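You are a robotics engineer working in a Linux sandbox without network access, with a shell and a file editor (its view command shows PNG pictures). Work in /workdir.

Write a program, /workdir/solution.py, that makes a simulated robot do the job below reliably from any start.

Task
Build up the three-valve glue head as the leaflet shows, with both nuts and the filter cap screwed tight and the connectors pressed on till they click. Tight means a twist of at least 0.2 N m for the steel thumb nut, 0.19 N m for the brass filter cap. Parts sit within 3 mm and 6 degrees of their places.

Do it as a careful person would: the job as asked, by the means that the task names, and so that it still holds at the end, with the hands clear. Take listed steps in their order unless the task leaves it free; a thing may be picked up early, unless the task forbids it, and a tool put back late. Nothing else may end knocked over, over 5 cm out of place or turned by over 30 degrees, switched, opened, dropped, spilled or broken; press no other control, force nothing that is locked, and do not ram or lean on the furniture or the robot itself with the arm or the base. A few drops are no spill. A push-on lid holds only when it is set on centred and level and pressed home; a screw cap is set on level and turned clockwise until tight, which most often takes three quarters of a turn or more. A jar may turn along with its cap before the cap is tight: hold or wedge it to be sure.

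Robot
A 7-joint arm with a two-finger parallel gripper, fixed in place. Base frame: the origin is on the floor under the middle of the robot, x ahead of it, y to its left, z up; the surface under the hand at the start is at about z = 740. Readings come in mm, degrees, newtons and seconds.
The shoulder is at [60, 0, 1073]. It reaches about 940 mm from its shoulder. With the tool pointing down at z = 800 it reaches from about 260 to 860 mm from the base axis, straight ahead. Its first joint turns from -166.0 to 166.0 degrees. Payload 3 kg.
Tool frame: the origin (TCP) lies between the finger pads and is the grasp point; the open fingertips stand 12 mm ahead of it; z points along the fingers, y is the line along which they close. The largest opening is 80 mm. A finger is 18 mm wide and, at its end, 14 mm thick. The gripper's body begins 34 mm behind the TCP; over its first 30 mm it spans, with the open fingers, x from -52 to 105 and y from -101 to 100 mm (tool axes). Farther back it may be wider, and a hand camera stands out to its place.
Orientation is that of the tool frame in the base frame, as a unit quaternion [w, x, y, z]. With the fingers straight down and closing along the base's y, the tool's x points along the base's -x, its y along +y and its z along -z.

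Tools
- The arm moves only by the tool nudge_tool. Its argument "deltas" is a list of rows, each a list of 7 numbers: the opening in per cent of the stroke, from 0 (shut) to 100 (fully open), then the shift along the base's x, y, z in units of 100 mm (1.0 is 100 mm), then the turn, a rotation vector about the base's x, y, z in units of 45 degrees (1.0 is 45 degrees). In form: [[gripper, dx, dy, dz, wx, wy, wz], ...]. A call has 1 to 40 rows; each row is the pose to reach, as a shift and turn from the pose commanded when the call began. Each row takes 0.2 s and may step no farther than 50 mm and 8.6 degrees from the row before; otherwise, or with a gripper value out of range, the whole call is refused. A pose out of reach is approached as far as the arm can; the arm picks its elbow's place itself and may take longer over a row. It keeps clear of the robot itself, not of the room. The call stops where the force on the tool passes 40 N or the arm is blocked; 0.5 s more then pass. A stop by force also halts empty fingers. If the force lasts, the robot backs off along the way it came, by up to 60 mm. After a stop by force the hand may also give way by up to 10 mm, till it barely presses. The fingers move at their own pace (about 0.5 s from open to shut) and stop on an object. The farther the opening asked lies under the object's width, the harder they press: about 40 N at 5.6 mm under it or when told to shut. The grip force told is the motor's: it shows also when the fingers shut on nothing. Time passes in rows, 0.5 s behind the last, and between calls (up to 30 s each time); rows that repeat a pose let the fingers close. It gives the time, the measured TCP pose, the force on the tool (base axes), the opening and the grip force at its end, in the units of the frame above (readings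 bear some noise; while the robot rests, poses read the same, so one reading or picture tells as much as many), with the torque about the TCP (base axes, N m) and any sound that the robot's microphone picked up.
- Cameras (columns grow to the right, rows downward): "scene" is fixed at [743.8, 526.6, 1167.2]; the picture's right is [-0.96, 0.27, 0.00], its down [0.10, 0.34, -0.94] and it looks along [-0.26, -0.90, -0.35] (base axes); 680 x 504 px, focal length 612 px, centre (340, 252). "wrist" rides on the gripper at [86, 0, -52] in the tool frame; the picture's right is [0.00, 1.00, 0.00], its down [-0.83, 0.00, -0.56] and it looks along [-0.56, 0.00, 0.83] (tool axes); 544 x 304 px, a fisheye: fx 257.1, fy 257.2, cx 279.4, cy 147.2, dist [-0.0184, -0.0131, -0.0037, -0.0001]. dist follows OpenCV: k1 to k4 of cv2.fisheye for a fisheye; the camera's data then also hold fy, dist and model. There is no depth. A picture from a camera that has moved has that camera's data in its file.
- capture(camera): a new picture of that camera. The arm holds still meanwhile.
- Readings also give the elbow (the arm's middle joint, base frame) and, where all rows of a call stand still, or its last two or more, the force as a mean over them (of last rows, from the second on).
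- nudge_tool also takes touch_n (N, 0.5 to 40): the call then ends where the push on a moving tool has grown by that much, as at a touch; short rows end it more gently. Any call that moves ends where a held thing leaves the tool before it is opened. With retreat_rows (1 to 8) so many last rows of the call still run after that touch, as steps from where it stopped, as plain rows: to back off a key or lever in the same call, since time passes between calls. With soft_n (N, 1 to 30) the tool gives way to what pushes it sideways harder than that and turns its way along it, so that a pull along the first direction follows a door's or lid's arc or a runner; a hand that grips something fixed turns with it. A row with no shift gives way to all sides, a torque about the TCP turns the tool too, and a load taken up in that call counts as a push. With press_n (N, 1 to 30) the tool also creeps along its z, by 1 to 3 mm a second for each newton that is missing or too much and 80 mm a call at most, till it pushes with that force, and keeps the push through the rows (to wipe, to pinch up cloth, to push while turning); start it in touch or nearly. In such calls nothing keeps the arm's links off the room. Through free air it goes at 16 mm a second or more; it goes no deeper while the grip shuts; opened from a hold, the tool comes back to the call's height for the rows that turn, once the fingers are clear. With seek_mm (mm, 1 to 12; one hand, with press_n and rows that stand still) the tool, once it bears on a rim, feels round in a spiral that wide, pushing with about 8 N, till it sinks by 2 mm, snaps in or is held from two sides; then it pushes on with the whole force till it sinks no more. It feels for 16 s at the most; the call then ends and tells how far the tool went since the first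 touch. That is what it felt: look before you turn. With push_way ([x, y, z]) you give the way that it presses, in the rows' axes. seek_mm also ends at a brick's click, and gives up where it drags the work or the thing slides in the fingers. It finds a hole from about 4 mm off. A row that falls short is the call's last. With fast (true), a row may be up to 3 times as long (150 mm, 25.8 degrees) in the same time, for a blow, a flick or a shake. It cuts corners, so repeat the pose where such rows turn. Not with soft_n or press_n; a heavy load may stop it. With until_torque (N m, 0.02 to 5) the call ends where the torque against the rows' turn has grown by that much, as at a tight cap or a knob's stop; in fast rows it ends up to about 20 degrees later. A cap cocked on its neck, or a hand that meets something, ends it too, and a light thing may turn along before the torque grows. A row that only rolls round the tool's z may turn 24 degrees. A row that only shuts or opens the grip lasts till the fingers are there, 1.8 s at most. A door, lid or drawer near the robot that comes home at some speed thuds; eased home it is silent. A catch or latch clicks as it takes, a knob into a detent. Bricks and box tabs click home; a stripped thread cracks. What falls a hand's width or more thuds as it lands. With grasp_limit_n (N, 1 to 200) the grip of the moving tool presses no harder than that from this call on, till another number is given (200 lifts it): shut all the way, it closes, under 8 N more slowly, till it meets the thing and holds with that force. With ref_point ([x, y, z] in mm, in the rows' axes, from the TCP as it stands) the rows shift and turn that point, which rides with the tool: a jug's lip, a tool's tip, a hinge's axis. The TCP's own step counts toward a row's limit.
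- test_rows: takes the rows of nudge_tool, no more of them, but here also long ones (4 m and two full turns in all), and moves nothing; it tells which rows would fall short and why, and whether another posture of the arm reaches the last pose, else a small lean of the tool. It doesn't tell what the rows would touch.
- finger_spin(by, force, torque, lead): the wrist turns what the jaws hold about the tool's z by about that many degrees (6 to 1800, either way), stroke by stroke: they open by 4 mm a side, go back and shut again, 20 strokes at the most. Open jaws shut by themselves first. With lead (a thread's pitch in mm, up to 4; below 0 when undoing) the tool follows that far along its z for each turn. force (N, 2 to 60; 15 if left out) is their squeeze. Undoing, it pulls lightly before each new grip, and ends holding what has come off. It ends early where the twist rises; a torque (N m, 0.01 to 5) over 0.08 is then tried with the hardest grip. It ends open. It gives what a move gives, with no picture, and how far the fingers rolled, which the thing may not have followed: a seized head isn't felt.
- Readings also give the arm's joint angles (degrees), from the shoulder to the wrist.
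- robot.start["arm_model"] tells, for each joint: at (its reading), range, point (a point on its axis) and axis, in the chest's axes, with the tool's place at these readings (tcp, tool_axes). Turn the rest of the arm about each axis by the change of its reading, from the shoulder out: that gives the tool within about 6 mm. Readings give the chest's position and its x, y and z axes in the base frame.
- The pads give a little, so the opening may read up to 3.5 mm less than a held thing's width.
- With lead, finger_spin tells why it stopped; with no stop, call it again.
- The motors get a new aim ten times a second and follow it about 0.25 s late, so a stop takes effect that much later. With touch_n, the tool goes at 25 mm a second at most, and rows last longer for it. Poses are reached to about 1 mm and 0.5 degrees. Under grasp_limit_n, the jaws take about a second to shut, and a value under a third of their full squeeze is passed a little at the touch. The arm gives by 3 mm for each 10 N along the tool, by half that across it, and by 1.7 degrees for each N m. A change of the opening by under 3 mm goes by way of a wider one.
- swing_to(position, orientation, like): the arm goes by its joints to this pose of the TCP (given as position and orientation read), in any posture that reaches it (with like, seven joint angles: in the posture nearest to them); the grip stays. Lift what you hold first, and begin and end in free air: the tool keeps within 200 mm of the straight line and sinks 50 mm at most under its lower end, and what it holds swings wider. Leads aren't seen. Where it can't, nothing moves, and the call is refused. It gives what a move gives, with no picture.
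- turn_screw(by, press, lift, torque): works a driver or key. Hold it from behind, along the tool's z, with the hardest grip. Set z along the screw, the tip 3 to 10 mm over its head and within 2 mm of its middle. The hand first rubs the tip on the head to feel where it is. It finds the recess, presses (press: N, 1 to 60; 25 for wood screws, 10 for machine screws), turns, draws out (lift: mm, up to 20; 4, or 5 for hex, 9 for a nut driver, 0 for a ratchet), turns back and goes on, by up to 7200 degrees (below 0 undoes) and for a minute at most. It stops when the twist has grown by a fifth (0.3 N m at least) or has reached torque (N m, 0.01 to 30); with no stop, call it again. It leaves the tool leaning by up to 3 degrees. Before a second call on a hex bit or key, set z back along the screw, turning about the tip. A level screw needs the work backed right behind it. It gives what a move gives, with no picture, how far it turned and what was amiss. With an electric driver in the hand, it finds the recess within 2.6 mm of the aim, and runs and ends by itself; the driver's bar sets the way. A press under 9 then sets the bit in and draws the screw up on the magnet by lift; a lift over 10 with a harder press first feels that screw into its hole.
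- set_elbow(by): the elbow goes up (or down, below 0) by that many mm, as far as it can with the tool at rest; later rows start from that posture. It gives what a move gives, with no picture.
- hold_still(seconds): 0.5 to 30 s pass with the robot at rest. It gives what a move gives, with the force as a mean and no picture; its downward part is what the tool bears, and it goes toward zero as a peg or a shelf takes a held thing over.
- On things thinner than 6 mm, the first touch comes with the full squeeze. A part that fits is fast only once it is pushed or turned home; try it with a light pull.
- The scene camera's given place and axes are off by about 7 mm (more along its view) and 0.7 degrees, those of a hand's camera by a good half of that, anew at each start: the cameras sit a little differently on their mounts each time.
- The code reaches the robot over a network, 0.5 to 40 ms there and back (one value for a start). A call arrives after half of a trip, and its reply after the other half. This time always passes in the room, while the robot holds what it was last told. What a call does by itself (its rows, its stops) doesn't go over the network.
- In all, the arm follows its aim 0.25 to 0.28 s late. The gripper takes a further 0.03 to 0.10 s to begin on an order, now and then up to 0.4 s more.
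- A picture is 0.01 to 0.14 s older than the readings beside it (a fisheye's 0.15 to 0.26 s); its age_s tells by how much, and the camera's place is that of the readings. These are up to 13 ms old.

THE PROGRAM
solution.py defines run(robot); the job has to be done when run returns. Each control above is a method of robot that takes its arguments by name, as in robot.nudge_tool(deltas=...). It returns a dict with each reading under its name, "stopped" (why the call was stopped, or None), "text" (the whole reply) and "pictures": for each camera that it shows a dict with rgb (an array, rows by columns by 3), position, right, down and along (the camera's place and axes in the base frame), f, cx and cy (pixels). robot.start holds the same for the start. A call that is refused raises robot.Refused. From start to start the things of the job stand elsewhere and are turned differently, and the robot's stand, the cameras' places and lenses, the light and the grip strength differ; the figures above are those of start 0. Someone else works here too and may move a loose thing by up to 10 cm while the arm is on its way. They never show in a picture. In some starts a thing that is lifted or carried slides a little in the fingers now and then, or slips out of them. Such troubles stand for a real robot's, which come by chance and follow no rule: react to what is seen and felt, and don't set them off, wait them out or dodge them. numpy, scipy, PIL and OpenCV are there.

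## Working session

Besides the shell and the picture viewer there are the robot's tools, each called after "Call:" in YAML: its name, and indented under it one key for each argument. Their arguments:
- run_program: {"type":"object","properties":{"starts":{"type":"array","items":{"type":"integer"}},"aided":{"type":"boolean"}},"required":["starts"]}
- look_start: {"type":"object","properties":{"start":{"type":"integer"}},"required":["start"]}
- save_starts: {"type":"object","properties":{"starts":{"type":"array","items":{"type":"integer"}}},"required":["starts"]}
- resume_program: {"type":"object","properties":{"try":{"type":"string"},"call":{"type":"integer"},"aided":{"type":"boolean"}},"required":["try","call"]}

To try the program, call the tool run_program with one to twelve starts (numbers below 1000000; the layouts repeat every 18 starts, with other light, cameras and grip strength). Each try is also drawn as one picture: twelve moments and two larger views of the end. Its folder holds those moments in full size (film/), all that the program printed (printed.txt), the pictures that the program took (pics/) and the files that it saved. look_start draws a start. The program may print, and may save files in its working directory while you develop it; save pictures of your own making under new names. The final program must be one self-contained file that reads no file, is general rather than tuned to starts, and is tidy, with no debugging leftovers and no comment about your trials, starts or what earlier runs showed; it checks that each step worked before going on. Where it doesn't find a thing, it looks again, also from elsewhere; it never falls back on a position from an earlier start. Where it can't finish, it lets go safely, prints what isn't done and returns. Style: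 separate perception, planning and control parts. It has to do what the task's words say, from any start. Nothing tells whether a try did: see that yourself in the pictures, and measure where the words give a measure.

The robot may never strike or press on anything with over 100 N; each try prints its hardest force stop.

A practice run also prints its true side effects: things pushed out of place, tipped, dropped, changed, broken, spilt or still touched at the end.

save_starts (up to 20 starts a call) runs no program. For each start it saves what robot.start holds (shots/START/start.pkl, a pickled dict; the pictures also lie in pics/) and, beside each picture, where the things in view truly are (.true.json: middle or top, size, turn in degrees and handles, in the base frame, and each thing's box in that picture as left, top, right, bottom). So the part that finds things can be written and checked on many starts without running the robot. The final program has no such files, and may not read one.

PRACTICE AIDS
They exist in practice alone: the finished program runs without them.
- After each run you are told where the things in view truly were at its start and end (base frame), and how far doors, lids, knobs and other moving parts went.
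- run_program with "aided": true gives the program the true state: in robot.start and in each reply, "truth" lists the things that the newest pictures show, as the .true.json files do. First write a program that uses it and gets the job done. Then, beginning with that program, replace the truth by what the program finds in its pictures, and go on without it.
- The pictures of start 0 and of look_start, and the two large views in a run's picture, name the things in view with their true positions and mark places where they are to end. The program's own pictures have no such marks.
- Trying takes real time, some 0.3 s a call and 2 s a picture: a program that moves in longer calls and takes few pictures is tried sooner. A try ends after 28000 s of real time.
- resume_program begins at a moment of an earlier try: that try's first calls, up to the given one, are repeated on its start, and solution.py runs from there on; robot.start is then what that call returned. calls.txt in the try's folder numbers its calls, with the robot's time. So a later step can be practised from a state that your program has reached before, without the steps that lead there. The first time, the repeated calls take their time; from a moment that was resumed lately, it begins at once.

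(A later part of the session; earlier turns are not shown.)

```bash
cd /workdir/dev; cat p7_job.py
```

```text
# ----------------------------------------------------------------------------------------------
# The job: looking round
# ----------------------------------------------------------------------------------------------


class Lookout:
    """Takes the hand camera to where it sees what is sought, and keeps what is known of the bench.

    examined: the places that have had their closer look in the present search.
    """
    SWEEP = [(x, -150) for x in (330, 110, -110, -330)] + [(x, 120) for x in (-330, -110, 110, 330)]

    def __init__(self, arm):
        self.arm, self.bench, self.examined = arm, None, []
        self.spreads = itertools.cycle((1.0, 1.4, 1.2))

    def view(self, room, target, span, rolls=(0, -180, -90, 90), pitches=(25, 12, 0, -15)):
        """A list of one view of the target, from the handiest of these stances; empty if none can be taken."""
        self.arm.opening = 10
        self.arm.raise_elbow()
        now, points, options = stance_of(self.arm.pose)[5], hand_points(round(self.arm.width)), []
        for (i, roll), (j, pitch) in itertools.product(enumerate(rolls), enumerate(pitches)):
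            pose = outlook(self.arm.camera, target, span, roll, pitch)
            if np.isfinite(strain(pose)) and room.safe_height(pose, points) <= pose[2, 3]:
                options.append((strain(pose) + 10 * j + 40 * (i > 1) + abs(roll - now) / 6, pose))
        for _, pose in sorted(options, key=lambda option: option[0]):
            legs = route(self.arm.pose, pose, room, points)
            if legs and self.arm.reaches(legs):
                self.arm.follow(legs)
                return [self.arm.look()]
        return []

    def circle(self, target, span):
        """Views of the target from three sides."""
        room, sides = self.bench.room(), [(0, -30, 30), (-100, -120, -75), (-180, -160, 90)]
        order = 1 if stance_of(self.arm.pose)[5] > -90 else -1
        return [view for rolls in sides[::order] for view in self.view(room, target, span, rolls, (0, 12, -15, 25))]

    def sweep(self):
        """Views all over the bench, from other places than the last time."""
        room, frame, spread = self.bench.room(), self.bench.manifold.pose, next(self.spreads)
        return [view for spot in self.SWEEP for view in self.view(room, apply(frame, spread * np.r_[spot, 0]), 300)]

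    def overview(self, ahead):
        """Finds the manifold and the leaflet from high up, first in the direction given and then to its sides."""
        empty, views = Room(shift(z=TABLE), np.zeros((2, 2)), []), []
        for aside in (0, 35, -35):
            for pitch in (22, -12):
                pose = turn(Z, ahead + aside) @ shift(450, 0, TABLE + 370) @ turn(Y, pitch) @ DOWN
                self.arm.follow(route(self.arm.pose, pose, empty, hand_points(10)))
                views.append(self.arm.look())
            manifold = find_manifold(views)
            leaflet = manifold and find_leaflet(views, manifold)
            if leaflet:
                self.bench = Bench(manifold, leaflet, views)
                return views
        raise Trouble('the manifold with its leaflet was not found')

    def survey(self, scene):
        """Finds the manifold, learns from it how the camera sits, and then finds the parts."""
        self.arm.opening = 10
        ahead = bench_bearing(scene)
        high = self.overview(bearing(self.arm.pose[:3, 3]) if ahead is None else ahead)
        bench, wide, close = self.bench, self.sweep(), []
        for span in (210, 240):
            room, deck = bench.room(), apply(bench.manifold.pose, (32, 0, DECK))
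            for roll in (-180, -125, -70, -15, 40, 90):
                close += self.view(room, deck, span, (roll,), (0, 10, -10, 20))
            if align_camera(close, wide, bench.manifold) > 0.5:
                break
        else:
            raise Trouble('the pictures of the manifold do not agree')
        bench.leaflet = refine_leaflet(high + wide, bench.manifold, bench.leaflet)
        bench.leaflet_home = bench.leaflet.middle
        bench.chart(high + wide)
        bench.search(wide + close, (bench.manifold.pose, 540, 340))
        bench.chart(high + wide + close)
        for kind in bench.SEARCH_ORDER:
            self.follow_up(kind)
        for kind in [kind for kind in PARTS if bench.missing(kind)][:1]:
            self.look_for(kind, None)

    def examine(self, near):
        """Takes stock anew round a point, and gives the views."""
        spot = np.r_[near[:2], TABLE]
        views = self.circle(spot, 260)
        self.bench.review(views)
        self.bench.search(views, (shift(*spot), 170, 170), tumbled=True)
        return views

    def relocate_leaflet(self):
        bench, room = self.bench, self.bench.room()
        views = [view for x in (-150, 150) for view in self.view(room, apply(bench.leaflet.pose, (x, 0, 0)), 280)]
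        if views:
            bench.leaflet = refine_leaflet(views, bench.manifold, bench.leaflet)

    def follow_up(self, kind):
        """Has a closer look at up to three places, new ones, where a missing thing of the kind may be."""
        bench = self.bench
        for _ in range(3):
            fresh = [body.middle * (1, 1, 0) + TABLE * Z for body in bench.suspected(kind)
                     if all(np.linalg.norm(body.middle[:2] - spot[:2]) > 40 for spot in self.examined)]
            if not (fresh and bench.missing(kind)):
                return
            self.examined.append(fresh[0])
            bench.suspects = [(merit, body) for merit, body in bench.suspects
                              if np.linalg.norm(body.middle[:2] - fresh[0][:2]) > 40]
            views = self.examine(fresh[0])
            if bench.missing(kind) and kind in PARTS:
                bench.weigh(bench.perched(kind, views, shift(*fresh[0]), (30, 30)))

    def look_for(self, kind, near):
        """Seeks the missing parts of a kind, however they lie: round a point, all over the bench, and on the head.

        If none is seen for sure, the likeliest suspect is left to the fingers to try.
        """
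        bench = self.bench
        bench.suspects, self.examined = [], []
        if near is not None:
            self.examine(near)
            self.follow_up(kind)
        if bench.missing(kind):
            views = self.sweep()
            bench.review(views)
            bench.search(views, (bench.manifold.pose, 640, 440), tumbled=True)
            for sought in ['rack'] * (kind == 'plunger') + [kind]:
                self.follow_up(sought)
        for frame in (bench.manifold.pose @ shift(x) for x in (-45, 110)):
            if bench.missing(kind):
                bench.weigh(bench.perched(kind, self.circle(apply(frame, DECK * Z), 215), frame, (95, 55)))
        self.follow_up(kind)
        if bench.missing(kind):
            for body in bench.suspected(kind, bench.LIKELY)[:1]:
                bench.add(body)


# ----------------------------------------------------------------------------------------------
# The job: fitting the parts
# ----------------------------------------------------------------------------------------------


class Handler:
    """Takes a part, carries it and lets it go.

    held: the kind of part in the fingers. hold: the tool's pose in its frame.
    lost: the kind of part that got out of sight last, and where.
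    barred: tool poses that have proved to be of no use. doubted: places where a view from above did not show a part.
    balks: places where the fingers did not get round a part.
    """
    HOVER = 50.0

    def __init__(self, arm, bench):
        self.arm, self.bench = arm, bench
        self.held, self.hold, self.grip, self.lost = None, None, None, None
        self.barred, self.doubted, self.balks = [], [], []

    def in_hand(self):
        return Body(self.held, self.arm.pose @ inverse(self.hold))

    def travel(self, grasp, height):
        """Goes to a height over the grasp, if the arm can get to the grasp itself."""
        arm, room, points = self.arm, self.bench.room(), hand_points(round(grasp.opening))
        if self.held:
            points = np.vstack([points, apply(inverse(self.hold), SHAPES[self.held].corners)])
        arm.raise_elbow()
        legs = route(arm.pose, shift(z=height) @ grasp.pose, room, points)
        if legs and arm.reaches([*legs, [grasp.pose]]):
            steep = len(legs) == 3 and room.arm_gap(Posture(grasp.pose).balls) < 2 * Room.ARM_MARGIN
            arm.follow(legs[:2] if steep else legs)
            if room.arm_gap(Posture(grasp.pose, arm.joints[6]).balls) > Room.LEAST_ARM_MARGIN:
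                return arm.follow(legs[2:]) if steep else None
        self.barred.append(grasp.pose)
        raise OutOfReach('the hand cannot get there')

    def approach(self, goal):
        """Goes down to a pose, feeling for what may be in the way. True if it got there."""
        arm, over = self.arm, shift(z=5) @ goal
        rows = paced([arm.pose, shift(z=30) @ goal, over], 10) + [over]
        if arm.send(rows, touch_n=8) and arm.move(goal, 3, rest=1, touch_n=8):
            arm.settle(goal, 0.6)
        else:
            arm.unload()
        return arm.pose[2, 3] < goal[2, 3] + 2.5

    def lose_sight(self, body):
        self.bench.loose.remove(body)
        self.lost = body.kind, body.middle

    def balk(self, transfer, why):
        self.barred.append(transfer.take.pose)
        self.balks.append(transfer.body.middle)
        self.lose_sight(transfer.body)
        raise Trouble(why)

    def hopeless(self, body):
        """Whether the fingers have failed several times to get round the body where it is."""
        return sum(np.linalg.norm(spot - body.middle) < 15 for spot in self.balks) >= 3

    def take(self, transfer):
        """Looks at the part from over it, and grips it where it then is."""
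        arm, body, grasp = self.arm, transfer.body, transfer.take
        self.travel(grasp, self.HOVER)
        arm.open(grasp.opening)
        before = body.pose
        found_again = any(np.linalg.norm(spot - body.middle) < 6 for spot in self.doubted)
        if not (self.bench.confirm(body, [arm.look()]) or found_again):
            self.doubted.append(body.middle)
            self.lose_sight(body)
            raise Trouble('it is not to be seen where it was')
        if np.linalg.norm(gap(before, body.pose), axis=1).max() > 8:
            raise Trouble('it stands otherwise than it seemed from afar')
        if not self.approach(body.pose @ inverse(before) @ grasp.pose):
            self.balk(transfer, 'the fingers met something on their way down')
        arm.squeeze(PARTS[body.kind].squeeze)
        if not -3.5 < arm.width - transfer.grip.width < 1.5 + 0.7 * skew_of(body.kind, transfer.grip, transfer.hold):
            self.bench.phantoms += [body] * (arm.width < 4)
            self.balk(transfer, f'the fingers closed to {arm.width:.1f} mm')
        stray = twist_of(inverse(body.pose @ transfer.hold) @ arm.pose) * BETWEEN_PADS
        self.held, self.hold, self.grip, arm.loaded = body.kind, nudged(transfer.hold, stray), transfer.grip, True
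        self.bench.loose.remove(body)

    def shove(self, shove, **options):
        """Slides the body along the table with the fingers shut."""
        arm, start = self.arm, shove.start
        self.travel(start, self.HOVER)
        self.barred.append(start.pose)
        arm.open(start.opening)
        self.approach(start.pose)
        first = arm.pose
        if distance(first, start.pose) < 8:
            arm.send([first] * 3 + paced([first, shift(*shove.move) @ first], 4), **options)
            arm.unload()
            share = gap(first, arm.pose)[0] @ shove.move / (shove.move @ shove.move)
            shove.body.pose = shove.course(share)[-1]
        arm.rise(self.HOVER, rest=1)

    def lift(self):
        """Tries with a light pull whether the part comes free."""
        return self.arm.rise(10, step=5, touch_n=15)

    def check_hold(self, view):
        slide = slide_in_hand(self.in_hand(), view, self.bench.bodies)
        if slide is not None:
            self.hold = self.hold @ inverse(slide)
            raise Trouble('it has slid in the fingers')

    def set_down(self, grasp):
        """Puts the part on the table; how it then lies has to be seen."""
        if grasp.pose is None:
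            raise Trouble('there is no place to put it down')
        self.travel(grasp, 30)
        self.approach(grasp.pose)
        self.let_go(grasp.opening)

    def disown(self):
        """From here on, the part is not counted as being in the fingers."""
        if self.held:
            self.lost = self.held, self.arm.pose[:3, 3]
        self.held, self.arm.loaded = None, False

    def let_go(self, opening):
        self.disown()
        self.arm.unload()
        self.arm.open(opening)
        self.arm.rise(self.HOVER, rest=1)

    def withdraw(self):
        """Opens the fingers where they are shut and lifts the hand clear of all parts."""
        arm = self.arm
        if arm.opening == 0:
            arm.unload()
            arm.open(arm.width + SNUG)
        if arm.pose[2, 3] < TABLE + 185:
            arm.rise(TABLE + 190 - arm.pose[2, 3], rest=1)


class Screwing:
    """Turns a threaded part on its seat, stroke by stroke, between the rolls low and high."""
    LIGHT_GRIP, HARD_GRIP = 20.0, 200.0
    RUN_DOWN_TORQUE, TIGHTENING_TORQUE, PROOF_TORQUE = 0.14, 0.36, 0.22

    def __init__(self, arm, room, seat, grip):
        self.arm, self.opening = arm, round(grip.width + SNUG)
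        self.goal = seat @ grip.frame @ DOWN @ shift(z=-BITE)
        self.low, self.high = free_sweep(room, self.goal, hand_points(self.opening))
        if self.high - self.low < 30:
            raise Trouble('the hand has no room to turn it')

    def stance(self, height, roll):
        return pose_of(np.r_[self.goal[:3, 3] + height * Z, 0, 0, roll])

    def roll(self, angle, pace, lead=0.0, **options):
        """Turns the hand clockwise, following a thread. Gives the angle that it turned and whether it was stopped."""
        start = self.arm.pose
        angles = np.linspace(0, angle, int(abs(angle) / pace) + 2)[1:]
        free = self.arm.send([start @ shift(z=lead * a / 360) @ turn(Z, a) for a in angles], **options)
        return stance_of(self.arm.pose)[5] - stance_of(start)[5], not free

    def regrip(self, height, roll, force):
        self.arm.unload()
        self.arm.open(self.opening)
        self.roll(roll - stance_of(self.arm.pose)[5], 22)
        self.arm.settle(self.stance(height, roll), 0.6)
        self.arm.squeeze(force)
        self.arm.unload()

    def run_down(self, height):
        """Spins the part, which stands so high over its seat, till the twist rises."""
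        allowance = 360 * (1.6 * height / THREAD_LEAD + 1.5)
        self.regrip(height, self.low, self.LIGHT_GRIP)
        self.arm.unload(keep=4)
        while allowance > 0:
            angle, met = self.roll(self.high - self.low, 20, THREAD_LEAD, until_torque=self.RUN_DOWN_TORQUE)
            height, allowance = max(0, height - THREAD_LEAD * angle / 360), allowance - max(angle, 30)
            if met:
                return
            self.regrip(height, self.low, self.LIGHT_GRIP)

    def back_off(self, height):
        """Undoes a part that binds before it is home by a stroke."""
        self.regrip(height, self.high, self.HARD_GRIP)
        self.roll(self.low - self.high, 12, THREAD_LEAD, until_torque=self.TIGHTENING_TORQUE)

    def meets(self, torque, span, pace):
        """Whether the part, turned with the hardest grip, resists with the torque within the span."""
        self.regrip(0, self.low, self.HARD_GRIP)
        return self.roll(min(span, self.high - self.low), pace, until_torque=torque)[1]

    def tighten(self):
        """Turns till the twist is well over what is asked, or the pads slip. True if the part then bears that twist."""
        for _ in range(3):
            firm = 0
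            for _ in range(3):
                firm += self.meets(self.TIGHTENING_TORQUE, 80, 8)
                if firm == 2:
                    return True
            if self.meets(self.PROOF_TORQUE, 40, 3):
                return True
        return False


class Builder:
    """Takes one part after the other to its seat, and makes sure of each before it goes on.

    foreseen: the loose parts of which it has been thought out whether the growing head will hem them in.
    """
    SETBACKS, TRIES_PER_GRIP, REPEATS = 24, 4, 8

    def __init__(self, arm, lookout):
        self.arm, self.lookout, self.bench = arm, lookout, lookout.bench
        self.handler = Handler(arm, self.bench)
        self.tries, self.foreseen = 0, []

    def build(self):
        for _ in range(len(STEPS) + self.REPEATS):
            if self.bench.unfitted:
                self.install(*self.bench.unfitted[0])

    def is_due(self, kind, index):
        return self.bench.unfitted[:1] == [(kind, index)]

    def install(self, kind, index):
        handler, patience, troubled = self.handler, self.SETBACKS, False
        handler.barred, handler.doubted, handler.lost, self.bench.phantoms = [], [], None, []
        while self.is_due(kind, index):
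            if patience <= 0:
                raise Trouble(f'{name_of(kind, index)} could not be fitted')
            try:
                if troubled and not handler.held:
                    handler.withdraw()
                troubled = False
                self.attempt(kind, index)
                patience -= 0.7
            except OutOfReach:
                patience -= 0.3
            except Trouble as trouble:
                print(f'{name_of(kind, index)}: {trouble}')
                troubled, patience = True, patience - 1
                if isinstance(trouble, Slip):
                    handler.disown()

    def planner(self, body):
        """A planner for the body's way to the first free seat of its kind."""
        index = next(index for kind, index in self.bench.unfitted if kind == body.kind)
        return Planner(self.bench, body, self.bench.seat(body.kind, index), self.handler.barred)

    def attempt(self, kind, index):
        """One step toward having the seat filled: a part is fitted, or else one is put where it is handier."""
        handler, seat = self.handler, self.bench.seat(kind, index)
        if not handler.held:
            self.seek(kind, index)
            if kind == 'bar' and not any(self.bench.over_head(bar.middle) for bar in self.bench.of_kind('bar')):
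                self.bench.review_coils(self.lookout.circle(apply(seat, (0, -10, -20)), 230))
            transfer = self.choose(kind, index) if self.is_due(kind, index) else None
            if transfer is None:
                return None
            handler.take(transfer)
            self.tries = 0
            if not handler.lift():
                if PARTS[kind].thread and distance(handler.in_hand().pose, seat) < PARTS[kind].thread + 5:
                    return self.screw(kind, index)
                handler.disown()
                raise Trouble('what the fingers hold does not come free')
        planner = self.planner(handler.in_hand())
        grasp = planner.seating(handler.hold, handler.grip, stance_of(self.arm.pose)[5])
        if handler.held == kind and grasp.cost < np.inf and self.tries < self.TRIES_PER_GRIP:
            return self.seat(kind, index, grasp)
        return handler.set_down(planner.proven_laying(handler.hold, handler.grip))

    def seek(self, kind, index):
        """Finds the parts that are unaccounted for. One that was lost near its seat may have fallen onto it."""
        bench, seat = self.bench, self.bench.seat(kind, index)[:3, 3]
        (lost, near), self.handler.lost = self.handler.lost or (kind, None), None
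        if lost == kind and bench.missing(kind) and near is not None and np.hypot(*(near - seat)[:2]) < 45:
            body = bench.on_seat(kind, index, self.lookout.circle(seat, 200))
            if body and bench.sits_right(body, index) and not (PARTS[kind].thread or kind == 'connector'):
                bench.enter(body, index)
            elif body:
                bench.loose.append(body)
        if bench.missing(lost):
            self.lookout.look_for(lost, near)
        if lost != kind and bench.missing(kind):
            self.lookout.look_for(kind, None)

    def choose(self, kind, index):
        """The next transfer, or None if something was pushed aside instead.

        A part that is in the way at the seat goes first, then any that would be hemmed in later, then the handiest.
        """
        seat, bodies = self.bench.seat(kind, index), self.bench.of_kind(kind)
        if not bodies:
            raise Trouble('none is in sight')
        astray = [body for body in bodies if distance(body.pose, seat) < 30]
        best = Transfer() if astray else self.rescue(kind)
        if not best.body:
            plans = [self.planner(body).plan() for body in astray or bodies if not self.handler.hopeless(body)]
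            best = min(plans, key=lambda plan: plan.cost, default=best)
        return best if best.body else self.make_room((astray or bodies)[0])

    def rescue(self, kind):
        """A transfer for a part that stands so near the manifold that the hand would not get round it later."""
        for body in self.bench.loose:
            near = self.bench.manifold.shape.clearance(apply(inverse(self.bench.manifold.pose), body.points)).min() < 120
            if near and body.kind in PARTS and body not in self.foreseen:
                planner = self.planner(body)
                if not planner.supposing(self.bench.built_up_to(body.kind)).within_grasp(100):
                    transfer = planner.plan() if body.kind == kind else planner.aside()
                    if transfer.body:
                        return transfer
                self.foreseen.append(body)
        return Transfer()

    def make_room(self, body):
        """Has a closer look at a part that the hand cannot get round, and moves it or what is in the way.

        Gives the transfer for that, or None if it was done by pushing.
        """
        handler = self.handler
        self.lookout.examine(body.middle)
        if body not in self.bench.loose:
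            handler.lost = body.kind, body.middle
            raise Trouble('it is not to be seen where it was')
        planner = self.planner(body)
        transfer = Transfer() if handler.hopeless(body) else planner.plan()
        if transfer.body:
            return transfer
        drag, enough = planner.shoving()
        drag, enough = (drag, enough) if drag else planner.shoving(inset=2.0)
        if not enough:
            hindrance = planner.hindrance()
            transfer = self.planner(hindrance).aside() if hindrance else transfer
            if transfer.body:
                return transfer
            push = planner.easing()
            if push:
                handler.shove(push, touch_n=12)
                return self.lookout.relocate_leaflet()
        if drag:
            handler.shove(drag, press_n=4, push_way=[0, 0, -1])
        handler.lose_sight(body)
        if not drag:
            self.bench.phantoms += [body] * (not handler.barred)
            handler.barred, handler.balks = [], []
            raise Trouble('the hand cannot get round it as it lies')
        return None

    def seat(self, kind, index, grasp):
        """Puts the held part on its seat, makes it fast, lets go and looks at it."""
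        arm, handler, bench, part = self.arm, self.handler, self.bench, PARTS[kind]
        handler.travel(grasp, part.mouth + 15)
        self.tries += 1
        view, planned = arm.look(), bench.seat(kind, index)
        handler.check_hold(view)
        if kind == 'connector':
            bench.locate_coil(index, view, handler.in_hand())
        goal = bench.seat(kind, index) @ inverse(planned) @ grasp.pose
        if not self.insert(kind, goal):
            arm.unload()
            arm.move(shift(z=part.mouth + 15) @ goal, 5)
            raise Trouble('it does not go onto its seat')
        if part.thread:
            return self.screw(kind, index)
        handler.let_go(grasp.opening)
        body = self.inspect(kind, index)
        if kind != 'connector' and not bench.sits_right(body, index):
            bench.loose.append(body)
            raise Trouble('it does not sit right')
        bench.enter(body, index)

    def insert(self, kind, goal):
        """Lowers the part onto its seat, feeling round for the way in if it catches. True if it went home."""
        arm, part, clicks = self.arm, PARTS[kind], self.arm.clicks
        over = shift(z=part.mouth + 2.5) @ goal
        if not arm.move(over, 4, rest=1, touch_n=8):
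            return False
        arm.settle(over)
        if kind == 'connector':
            arm.move(goal, 2, touch_n=3)
            if arm.pose[2, 3] < goal[2, 3] + part.mouth + 1:
                arm.send([arm.pose] * 2, press_n=30, seek_mm=3)
            return arm.clicks > clicks
        rest = shift(z=part.thread) @ goal
        arm.send(paced([arm.pose, shift(z=4) @ rest], 4) + paced([shift(z=4) @ rest, shift(z=-3) @ rest], 1.5), touch_n=8)
        caught = np.inf
        while rest[2, 3] + 2.4 < arm.pose[2, 3] < caught - 4:
            caught = arm.pose[2, 3]
            arm.send([arm.pose] * 2, press_n=10, seek_mm=4, push_way=[0, 0, -1])
        return arm.pose[2, 3] < rest[2, 3] + (2.4 if part.thread else 6)

    def screw(self, kind, index):
        """Runs the part that stands on its thread down, looks that it is home, and tightens it."""
        handler, bench, seat = self.handler, self.bench, self.bench.seat(kind, index)
        height = np.clip(handler.in_hand().place[2] - seat[2, 3], 0, PARTS[kind].thread)
        handler.disown()
        screwing = Screwing(self.arm, bench.room(), seat, handler.grip)
        screwing.run_down(height)
        handler.let_go(screwing.opening)
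        body = self.inspect(kind, index)
        bench.loose.append(body)
        height = max(0.0, body.place[2] - seat[2, 3])
        grasp = Grasp(screwing.stance(height, screwing.low), screwing.opening)
        handler.travel(grasp, handler.HOVER)
        self.arm.open(grasp.opening)
        if not handler.approach(grasp.pose):
            handler.lose_sight(body)
            raise Trouble('the fingers met something on their way down')
        if height > 1.5:
            screwing.back_off(height)
            raise Trouble('it binds before it is home')
        if not screwing.tighten():
            print(f'{name_of(kind, index)}: the pads slip before it is proved tight')
        handler.let_go(screwing.opening)
        bench.loose.remove(body)
        bench.enter(body, index)

    def inspect(self, kind, index):
        """The part as it is seen at its seat. One that looks amiss is looked at from other sides too."""
        bench, views = self.bench, [self.arm.look()]
        body = bench.on_seat(kind, index, views)
        if not (body and bench.sits_right(body, index)):
            body = bench.on_seat(kind, index, views + self.lookout.circle(bench.seat(kind, index)[:3, 3], 200))
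        if not body:
            raise Trouble('it is not to be seen on its seat')
        return body

    def finish(self):
        """Puts down what the hand may still hold, and takes the hand clear."""
        handler = self.handler
        if handler.held:
            handler.barred = []
            handler.set_down(self.planner(handler.in_hand()).laying(handler.hold, handler.grip))
        handler.withdraw()
        self.arm.rise(80)


def run(robot):
    arm = Arm(robot)
    lookout, builder = Lookout(arm), None
    try:
        lookout.survey(View(robot.start['pictures']['scene']))
        builder = Builder(arm, lookout)
        builder.build()
    except Exception as trouble:
        print(f'Giving up: {trouble}.')
    try:
        if builder:
            builder.finish()
    except Exception as trouble:
        print(f'The hand could not be taken clear: {trouble}.')
    left = [name_of(*step) for step in (builder.bench.unfitted if builder else STEPS)]
    print(f'Not fitted: {", ".join(left)}.' if left else 'The glue head is built up.')
```

```bash
cd /workdir/dev; cat p6_arm.py; cat p2_kit.py; cat ../runs/035_start64/printed.txt | head -20
```

```text
# ----------------------------------------------------------------------------------------------
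# Control: moving the arm
# ----------------------------------------------------------------------------------------------


class Trouble(Exception):
    """A step that did not work out."""


class OutOfReach(Trouble):
    """The arm cannot get to a pose; nothing has moved."""


class Slip(Trouble):
    """The part has left the fingers."""


def paced(poses, step, angle=8.0):
    """Rows along the poses (the first is where the tool is), none longer than step or turning more than angle."""
    gaps = [np.linalg.norm(gap(a, b), axis=1) for a, b in zip(poses, poses[1:])]
    clock = np.r_[0, np.cumsum([max(move / step, spin / angle) + 1e-6 for move, spin in gaps])]
    marks = np.interp(np.linspace(0, clock[-1], int(clock[-1]) + 2)[1:], clock, np.arange(len(poses)))
    firsts = np.minimum(marks.astype(int), len(poses) - 2)
    return [between(poses[k], poses[k + 1], mark - k) for k, mark in zip(firsts, marks)]


class Arm:
    """The arm, the gripper and the hand camera. Moves are reckoned from the pose as it was last read."""
    COMPLIANCE = np.array([0.15, 0.15, 0.3])

    def __init__(self, robot):
        self.robot = robot
        self.reading = robot.start
        self.opening = self.width
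        self.mount = Mount()
        self.camera = inverse(self.pose) @ View(robot.start['pictures']['wrist']).told
        self.loaded = False
        self.clicks = 0

    @property
    def pose(self):
        w, x, y, z = self.reading['orientation']
        pose = shift(*self.reading['position'])
        pose[:3, :3] = Rotation.from_quat([x, y, z, w]).as_matrix()
        return pose

    @property
    def width(self):
        return float(self.reading['width'])

    @property
    def force(self):
        return np.array(self.reading.get('mean force', self.reading['wrist_force']), float)

    @property
    def joints(self):
        return self.reading['joint angles']

    def rows(self, start, poses):
        """The poses as shifts and turns from start; a turn runs on past half a circle without a jump."""
        grip, rows, last = float(np.clip(self.opening / 0.8, 0, 100)), [], np.zeros(3)
        for move, spin in (gap(start, pose) for pose in poses):
            last = min(spin, spin - 360 * unit(spin), key=lambda choice: np.linalg.norm(choice - last))
            rows.append([grip, *map(float, np.r_[move / 100, last / 45])])
        return rows

    def send(self, poses, **options):
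        """Runs the rows, in as many calls as they need. False if one was stopped.

        A stop for a finger that comes off a part already let go is of no account.
        """
        start = self.pose
        while poses:
            turned = np.cumsum([np.linalg.norm(gap(a, b)[1]) for a, b in zip([start, *poses], poses[:40])])
            count = max(1, np.count_nonzero(turned < 170))
            try:
                self.reading = self.robot.nudge_tool(deltas=self.rows(start, poses[:count]), **options)
            except self.robot.Refused as refusal:
                raise Trouble(f'a move was refused ({refusal})') from refusal
            self.clicks += 'snap' in str(self.reading.get('heard'))
            parted = re.search(r'row (\d+).*left the tool', str(self.reading['stopped']))
            if self.loaded and (self.width < 4 or parted):
                raise Slip('the part slipped out of the fingers')
            if parted:
                row = min(int(parted[1]), count)
                start, poses = self.pose, paced([self.pose, poses[row - 1]], 10) + poses[row:]
            elif self.reading['stopped']:
                return False
            else:
                start, poses = poses[count - 1], poses[count:]
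        return True

    def move(self, goal, step=20.0, rest=0, **options):
        return self.send(paced([self.pose, goal], step) + [goal] * rest, **options)

    def rise(self, height, step=15.0, **options):
        return self.move(shift(z=height) @ self.pose, step, **options)

    def raise_elbow(self):
        """Brings the elbow back up where it has wandered aside, provided that the wrist is high enough to swing."""
        if abs(self.joints[2]) > 28 and Posture(self.pose, self.joints[6]).balls[0, 2] > TABLE + 270:
            self.reading = self.robot.set_elbow(by=200)

    def reaches(self, legs):
        """Asks the robot whether it can run along the legs."""
        poses = paced([self.pose, *itertools.chain(*legs)], 80, 25)[:39] + [legs[-1][-1]]
        return 'would fall short' not in self.robot.test_rows(deltas=self.rows(self.pose, poses))['text']

    def follow(self, legs):
        """Runs the legs of a route, slowly on the way up and down, and comes to rest at their ends."""
        rows = []
        for leg, speed in zip(legs, (15, 25 if self.loaded else 42, 15)):
            if len(leg) > 2 or distance(*leg) > 1 or len(legs) == 1:
                rows += paced(leg, speed) + [leg[-1]]
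        if not self.send(rows + rows[-1:]):
            raise Trouble(f'the arm was stopped on its way ({self.reading["stopped"]})')

    def settle(self, goal, slack=0.45):
        """Takes out the small error with which a pose is reached."""
        for _ in range(6):
            move, spin = gap(self.pose, goal)
            if np.hypot(*move[:2]) < slack and abs(move[2]) < 2 * slack and np.linalg.norm(spin) < 0.7:
                return
            if np.linalg.norm(self.force) > 6 or not self.move(between(self.pose, goal, 0.85), 10, rest=1):
                return

    def unload(self, keep=0.0):
        """Gives way to the force on the tool, so that nothing springs when the fingers open. keep: a push to leave."""
        if 'mean force' not in self.reading:
            self.send([self.pose] * 3)
        for _ in range(4):
            excess, axes = self.force - keep * Z, self.pose[:3, :3]
            if np.linalg.norm(excess) < 4:
                return
            self.move(shift(*0.8 * axes @ (self.COMPLIANCE * (excess @ axes))) @ self.pose, 3, rest=3)

    def squeeze(self, force):
        """Shuts the fingers; a little higher up if they catch on something."""
        self.opening = 0.0
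        if not self.send([self.pose] * 2, grasp_limit_n=force):
            self.rise(1, rest=5)

    def open(self, width):
        self.opening, self.loaded = width, False
        self.send([self.pose] * 2)

    def look(self):
        reply = self.robot.capture(camera='wrist')
        return View(reply['pictures']['wrist'], self.mount, self.pose, self.width)

# ----------------------------------------------------------------------------------------------
# The kit and the hand
#
# A part's frame has its origin in the middle of its foot, with z up as it is fitted. The manifold's
# origin is on the table under valve 2, with x toward the filter port and y away from its front.
# ----------------------------------------------------------------------------------------------

TABLE = 740.0
VALVES = (-65.0, 0.0, 65.0)
STUDS = (-32.5, 32.5)
PORT = 132.0
DECK = 56.0
RACK_SLOTS = [shift(x, 0, 4) for x in (-45, 0, 45)]
SOCKET = shift(0, -31, 10)
GLAND = shift(z=13.9) @ turn(X, 90)
THREAD_LEAD = 1.5
FINGER = 14.5
LEAFLET_HALF_WIDTH, LEAFLET_LEAN = 213.3, turn(X, -27.7)

SHAPES = {
    'manifold': Shape(
        box(-93, 157, -23, 23, 32, 56.3, edges='top'), box(-93, 157, -20, 20, 0, 32, edges='none'),
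        box(-124, 188, -34.5, 34.5, 0, 3, step=6),
        *[rod(3.9, 56, 126.3, shift(x), rims=(False, True)) for x in STUDS],
        *[rod(6.3, 56, 68, shift(x)) for x in VALVES], *[rim(3.5, 68, shift(x)) for x in VALVES],
        rod(15.6, 56, 68, shift(PORT)), rim(11.4, 68, shift(PORT))),
    'screws': Shape(*[rod(4.5, 3, 6.5, shift(*spot)) for spot in lattice((-111, 175.5), (-24, 24))]),
    'deck': Shape(box(-93, 157, -23, 23, 0, 0.3)),
    'leaflet': Shape(box(-LEAFLET_HALF_WIDTH, LEAFLET_HALF_WIDTH, 0, 2, 0, 305, step=10, frame=LEAFLET_LEAN),
                     box(-LEAFLET_HALF_WIDTH, LEAFLET_HALF_WIDTH, 2, 175, 0, 1, edges='none')),
    'rack': Shape(box(-69.2, 69.2, -18, 18, 0, 28.6)),
    'seal': Shape(rod(12.9, 0, 8), rim(7.9, 8), rim(7.9, 0, face=-1)),
    'plunger': Shape(rod(6, 24.5, 49, rims=(True, False)), rod(4.45, 49, 50.3, rims=(False, True), sides=False),
                     rod(6, 31.6, 42.5, sides=False), rod(2, 6, 24.5, rims=(False, False)),
                     rod(0.8, 0, 6, rims=(False, False), sides=False)),
    'tube': Shape(rod(13.9, 0, 6.1), rod(9.4, 6, 37.8), rod(4, 37.8, 48.4, rims=(True, False)),
                  rod(2.2, 48.4, 51.2, rims=(False, True), sides=False)),
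    'coil': Shape(box(-16.8, 16.8, -16.8, 16.8, 0, 34.1), rim(10.1, 34.1), box(-10.8, 10.8, -42.7, -16.8, 0, 9.9),
                  box(-6.1, 6.1, -34.7, -27.3, 9.9, 15.8, step=2)),
    'bar': Shape(box(-78.9, 78.9, -11.9, 11.9, 0, 9.8), *[rim(5.1, 9.8, shift(x)) for x in VALVES],
                 *[rim(4.7, 9.8, shift(x)) for x in STUDS]),
    'nut': Shape(rod(13.4, 6.1, 15.6), rim(4.3, 15.6), rod(7.6, 0, 6.1, rims=(True, False))),
    'connector': Shape(box(-10.8, 10.8, -10.7, 10.7, 1, 23.5), box(-10, 10, -10, 10, 0, 1, edges='none'), rim(2.5, 25),
                       rod(6.2, 10.7, 16.5, GLAND), rod(5.7, 16.5, 19.3, GLAND, rims=(False, False)),
                       rod(4.1, 19.3, 20.7, GLAND, rims=(False, True), sides=False)),
    'filter': Shape(rod(10.4, 0, 46.2), rim(7.9, 46.2)),
    'cap': Shape(rod(19.9, 0, 39.8), rod(16.6, 39.8, 43, rims=(False, True), sides=False), rim(16, 0, face=-1)),
}

# The colour that fills a thing's silhouette, and the colour that is not to be seen right round it.
COLOURS = {'deck': ('white', 'white'), 'rack': ('white', 'white'),
           'seal': ('blue', 'blue'), 'bar': ('red', 'red'), 'tube': ('brass', 'brass'), 'cap': ('brass', 'brass'),
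           'coil': ('thing', 'grey'), 'connector': ('grey', 'grey'), 'nut': ('grey', 'grey'),
           'filter': ('steel', 'grey'), 'plunger': ('steel', 'grey')}

# Marks that tell which way round a thing stands: the connector's gland and the coil's contact, as colour and spots.
MARKS = {'connector': ('dark', apply(GLAND, np.vstack([r * spokes(8) + z * Z
                                                       for r, z in ((2.5, 20.8), (5.8, 18), (6.3, 14))]))),
         'coil': ('brass', lattice((-4, -2, 0, 2, 4), (-33, -31, -29), [16]))}

# After how many degrees about its z a thing is the same again; 0 for round things.
PERIODS = {'deck': 180, 'rack': 180, 'bar': 180, 'coil': 360, 'connector': 360}


class Grip:
    """Where the pads may bite: a point of the part, the hand's turn about its z, the width there, and a cost."""

    def __init__(self, point, yaw, width, cost=0.0):
        self.frame, self.width, self.cost = shift(*point) @ turn(Z, yaw), width, cost


class Part:
    """How a kind of part is fitted and handled.

    seats: its places on the manifold. mouth: how far over its seat it first meets what guides it.
    lies: turns into its other rests. thread: how far over its seat it comes to rest before it is turned.
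    """

    def __init__(self, name, seats, mouth, grips, lies=(), squeeze=35.0, thread=0.0):
        self.name, self.seats, self.mouth, self.grips = name, seats, mouth, grips
        self.lies, self.squeeze, self.thread = list(lies), squeeze, thread


ON_SIDES = [turn(Y, 90), turn(Y, -90), turn(X, -90)]
UPSIDE_DOWN = turn(Y, 180)

# In the order of the leaflet.
PARTS = {
    'seal': Part('seal', [shift(x, 0, DECK) for x in VALVES], 12, [Grip((0, 0, 7), 0, 25.8)], [turn(Y, 90)]),
    'plunger': Part('plunger needle', [shift(x, 0, 46) for x in VALVES], 22, [Grip((0, 0, 38), 0, 12), Grip((0, 0, 45), 0, 12, 25)],
                    [turn(Y, 90)]),
    'tube': Part('core tube', [shift(x, 0, 64) for x in VALVES], 32, [Grip((0, 0, 27), 0, 18.8), Grip((0, 0, 34), 0, 18.8, 25)],
                 [turn(Y, 96.5)]),
    'coil': Part('valve coil', [shift(x, 0, 70) for x in VALVES], 34,
                 [*[Grip((0, 0, z), yaw, 33.6, cost) for yaw in (0, 180) for z, cost in ((26, 0), (30, 10))],
                  *[Grip((0, 0, 22), yaw, 33.6) for yaw in (90, 270)]], [*ON_SIDES, UPSIDE_DOWN]),
    'bar': Part('clamp bar', [shift(0, 0, 104)], 22,
                [Grip((x, 0, 7.5), 0, 23.8, abs(x)) for x in (0, -16, 16, -50, 50, -68, 68)], [turn(X, 90)]),
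    'nut': Part('thumb nut', [shift(x, 0, 114) for x in STUDS], 12, [Grip((0, 0, 11.5), 0, 26.4)],
                [UPSIDE_DOWN, turn(Y, 90), turn(Y, 50)], thread=7.3),
    'connector': Part('connector', [shift(x, 0, 70) @ SOCKET for x in VALVES], 8,
                      [Grip((0, 0, 14), 90, 21.4), Grip((0, 0, 14), 270, 21.4, 15),
                       *[Grip((0, -4.9, 14), yaw, 31.2, 30) for yaw in (0, 180)]], [*ON_SIDES, UPSIDE_DOWN]),
    'filter': Part('filter screen', [shift(PORT, 0, 44)], 24, [Grip((0, 0, 34), 0, 21.2), Grip((0, 0, 42), 0, 21.2, 25)],
                   [turn(Y, 90)], squeeze=20.0),
    'cap': Part('filter cap', [shift(PORT, 0, DECK)], 12, [Grip((0, 0, 35), 0, 39.8)], [turn(Y, 90), UPSIDE_DOWN],
                thread=5.0),
}
STEPS = [(kind, index) for kind, part in PARTS.items() for index in range(len(part.seats))]


def name_of(kind, index):
    return PARTS[kind].name + f' {index + 1}' * (len(PARTS[kind].seats) > 1)


class Rest:
    """A way for a thing to lie on a level: its turn from upright, its middle's height and the yaws to try."""

    def __init__(self, kind, spin=np.eye(4)):
        shape = SHAPES[kind]
        self.turn = spin
        self.height = -apply(spin, shape.corners - shape.middle)[:, 2].min()
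        period = PERIODS.get(kind, 0) if abs(spin[2, 2]) > 0.99 else 360
        step = min(12.0, np.degrees(0.25 * shape.sizes[1] / shape.radius))
        self.yaws = np.linspace(0, period, int(period / step) + 1, endpoint=False)


def hand_shape(width):
    """The fingers and the underside of the gripper, a little too large, as they hide things."""
    solids = [box(-24, 24, -102, 102, -100, -32, edges='none')]
    for side in (1, -1):
        solids.append(box(-10.5, 10.5, *sorted([side * (width / 2 - 1.5), side * (width / 2 + 16)]), -14, 13.5,
                          edges='none'))
        solids.append(box(-12, 12, *sorted([side * width / 2, side * (width / 2 + 28)]), -40, -10, edges='none'))
    return Shape(*solids)


def skin(x0, x1, y0, y1, z0, z1, pitch):
    """Points on the faces of a box."""
    low, high = np.array([x0, y0, z0]), np.array([x1, y1, z1])
    points = lattice(*[np.linspace(a, b, int(abs(b - a) / pitch) + 2) for a, b in zip(low, high)])
    return points[((points == low) | (points == high)).any(1)]


@functools.lru_cache(64)
def hand_points(width):
    """Points all over the hand in the tool frame: fingers, body, the box on its back, the camera and its arm."""
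    finger = np.vstack([skin(-9, 9, 0, FINGER, -6, 12, 4), skin(-10, 10, 0, 21, -11, -6, 5),
                        skin(-10.5, 10.5, 0, 26.5, -34, -11, 6)]) + width / 2 * Y
    return np.vstack([finger, finger * (1, -1, 1), skin(-18.5, 18.5, -102, 102, -62, -31, 7),
                      skin(-32, 32, -102, 102, -105, -64, 12), skin(-53, -28, -16, 16, -80, -41, 6),
                      skin(76, 113, -14, 14, -90, -44, 8), skin(31, 76, -8, 8, -105, -62, 10)])
seal 3: it is not to be seen where it was
thumb nut 1: the part slipped out of the fingers
thumb nut 1: it is not to be seen on its seat
thumb nut 2: none is in sight
thumb nut 2: none is in sight
thumb nut 2: none is in sight
thumb nut 2: none is in sight
thumb nut 2: none is in sight
thumb nut 2: none is in sight
thumb nut 2: none is in sight
thumb nut 2: none is in sight
thumb nut 2: none is in sight
thumb nut 2: none is in sight
thumb nut 2: none is in sight
thumb nut 2: none is in sight
thumb nut 2: none is in sight
thumb nut 2: none is in sight
thumb nut 2: none is in sight
thumb nut 2: none is in sight
thumb nut 2: none is in sight
```

```bash
cd /workdir/runs/035_start64; sed -n 355,395p calls.txt | cut -c1-260
```

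```text
355 516.1 s nudge_tool
356 517.0 s nudge_tool
357 518.5 s nudge_tool
358 519.7 s nudge_tool
359 519.9 s test_rows
360 523.8 s nudge_tool
361 525.0 s nudge_tool
362 525.0 s capture
363 527.5 s nudge_tool
364 528.4 s nudge_tool
365 529.4 s nudge_tool
366 532.4 s nudge_tool
367 533.5 s nudge_tool
368 534.6 s nudge_tool
369 536.2 s nudge_tool
370 536.2 s capture
371 536.7 s test_rows
372 539.8 s nudge_tool
373 540.9 s nudge_tool
374 541.0 s capture
375 543.7 s nudge_tool
376 544.9 s nudge_tool
377 545.8 s nudge_tool
378 547.1 s nudge_tool
379 548.2 s nudge_tool
380 548.5 s test_rows
381 550.9 s nudge_tool
382 552.0 s nudge_tool
383 553.1 s nudge_tool
384 555.5 s nudge_tool
385 555.6 s test_rows
386 557.5 s nudge_tool
387 557.5 s capture
388 557.6 s test_rows
389 560.3 s nudge_tool
390 560.3 s capture
391 560.4 s test_rows
392 562.9 s nudge_tool
393 562.9 s capture
394 565.8 s test_rows
395 567.1 s nudge_tool
```

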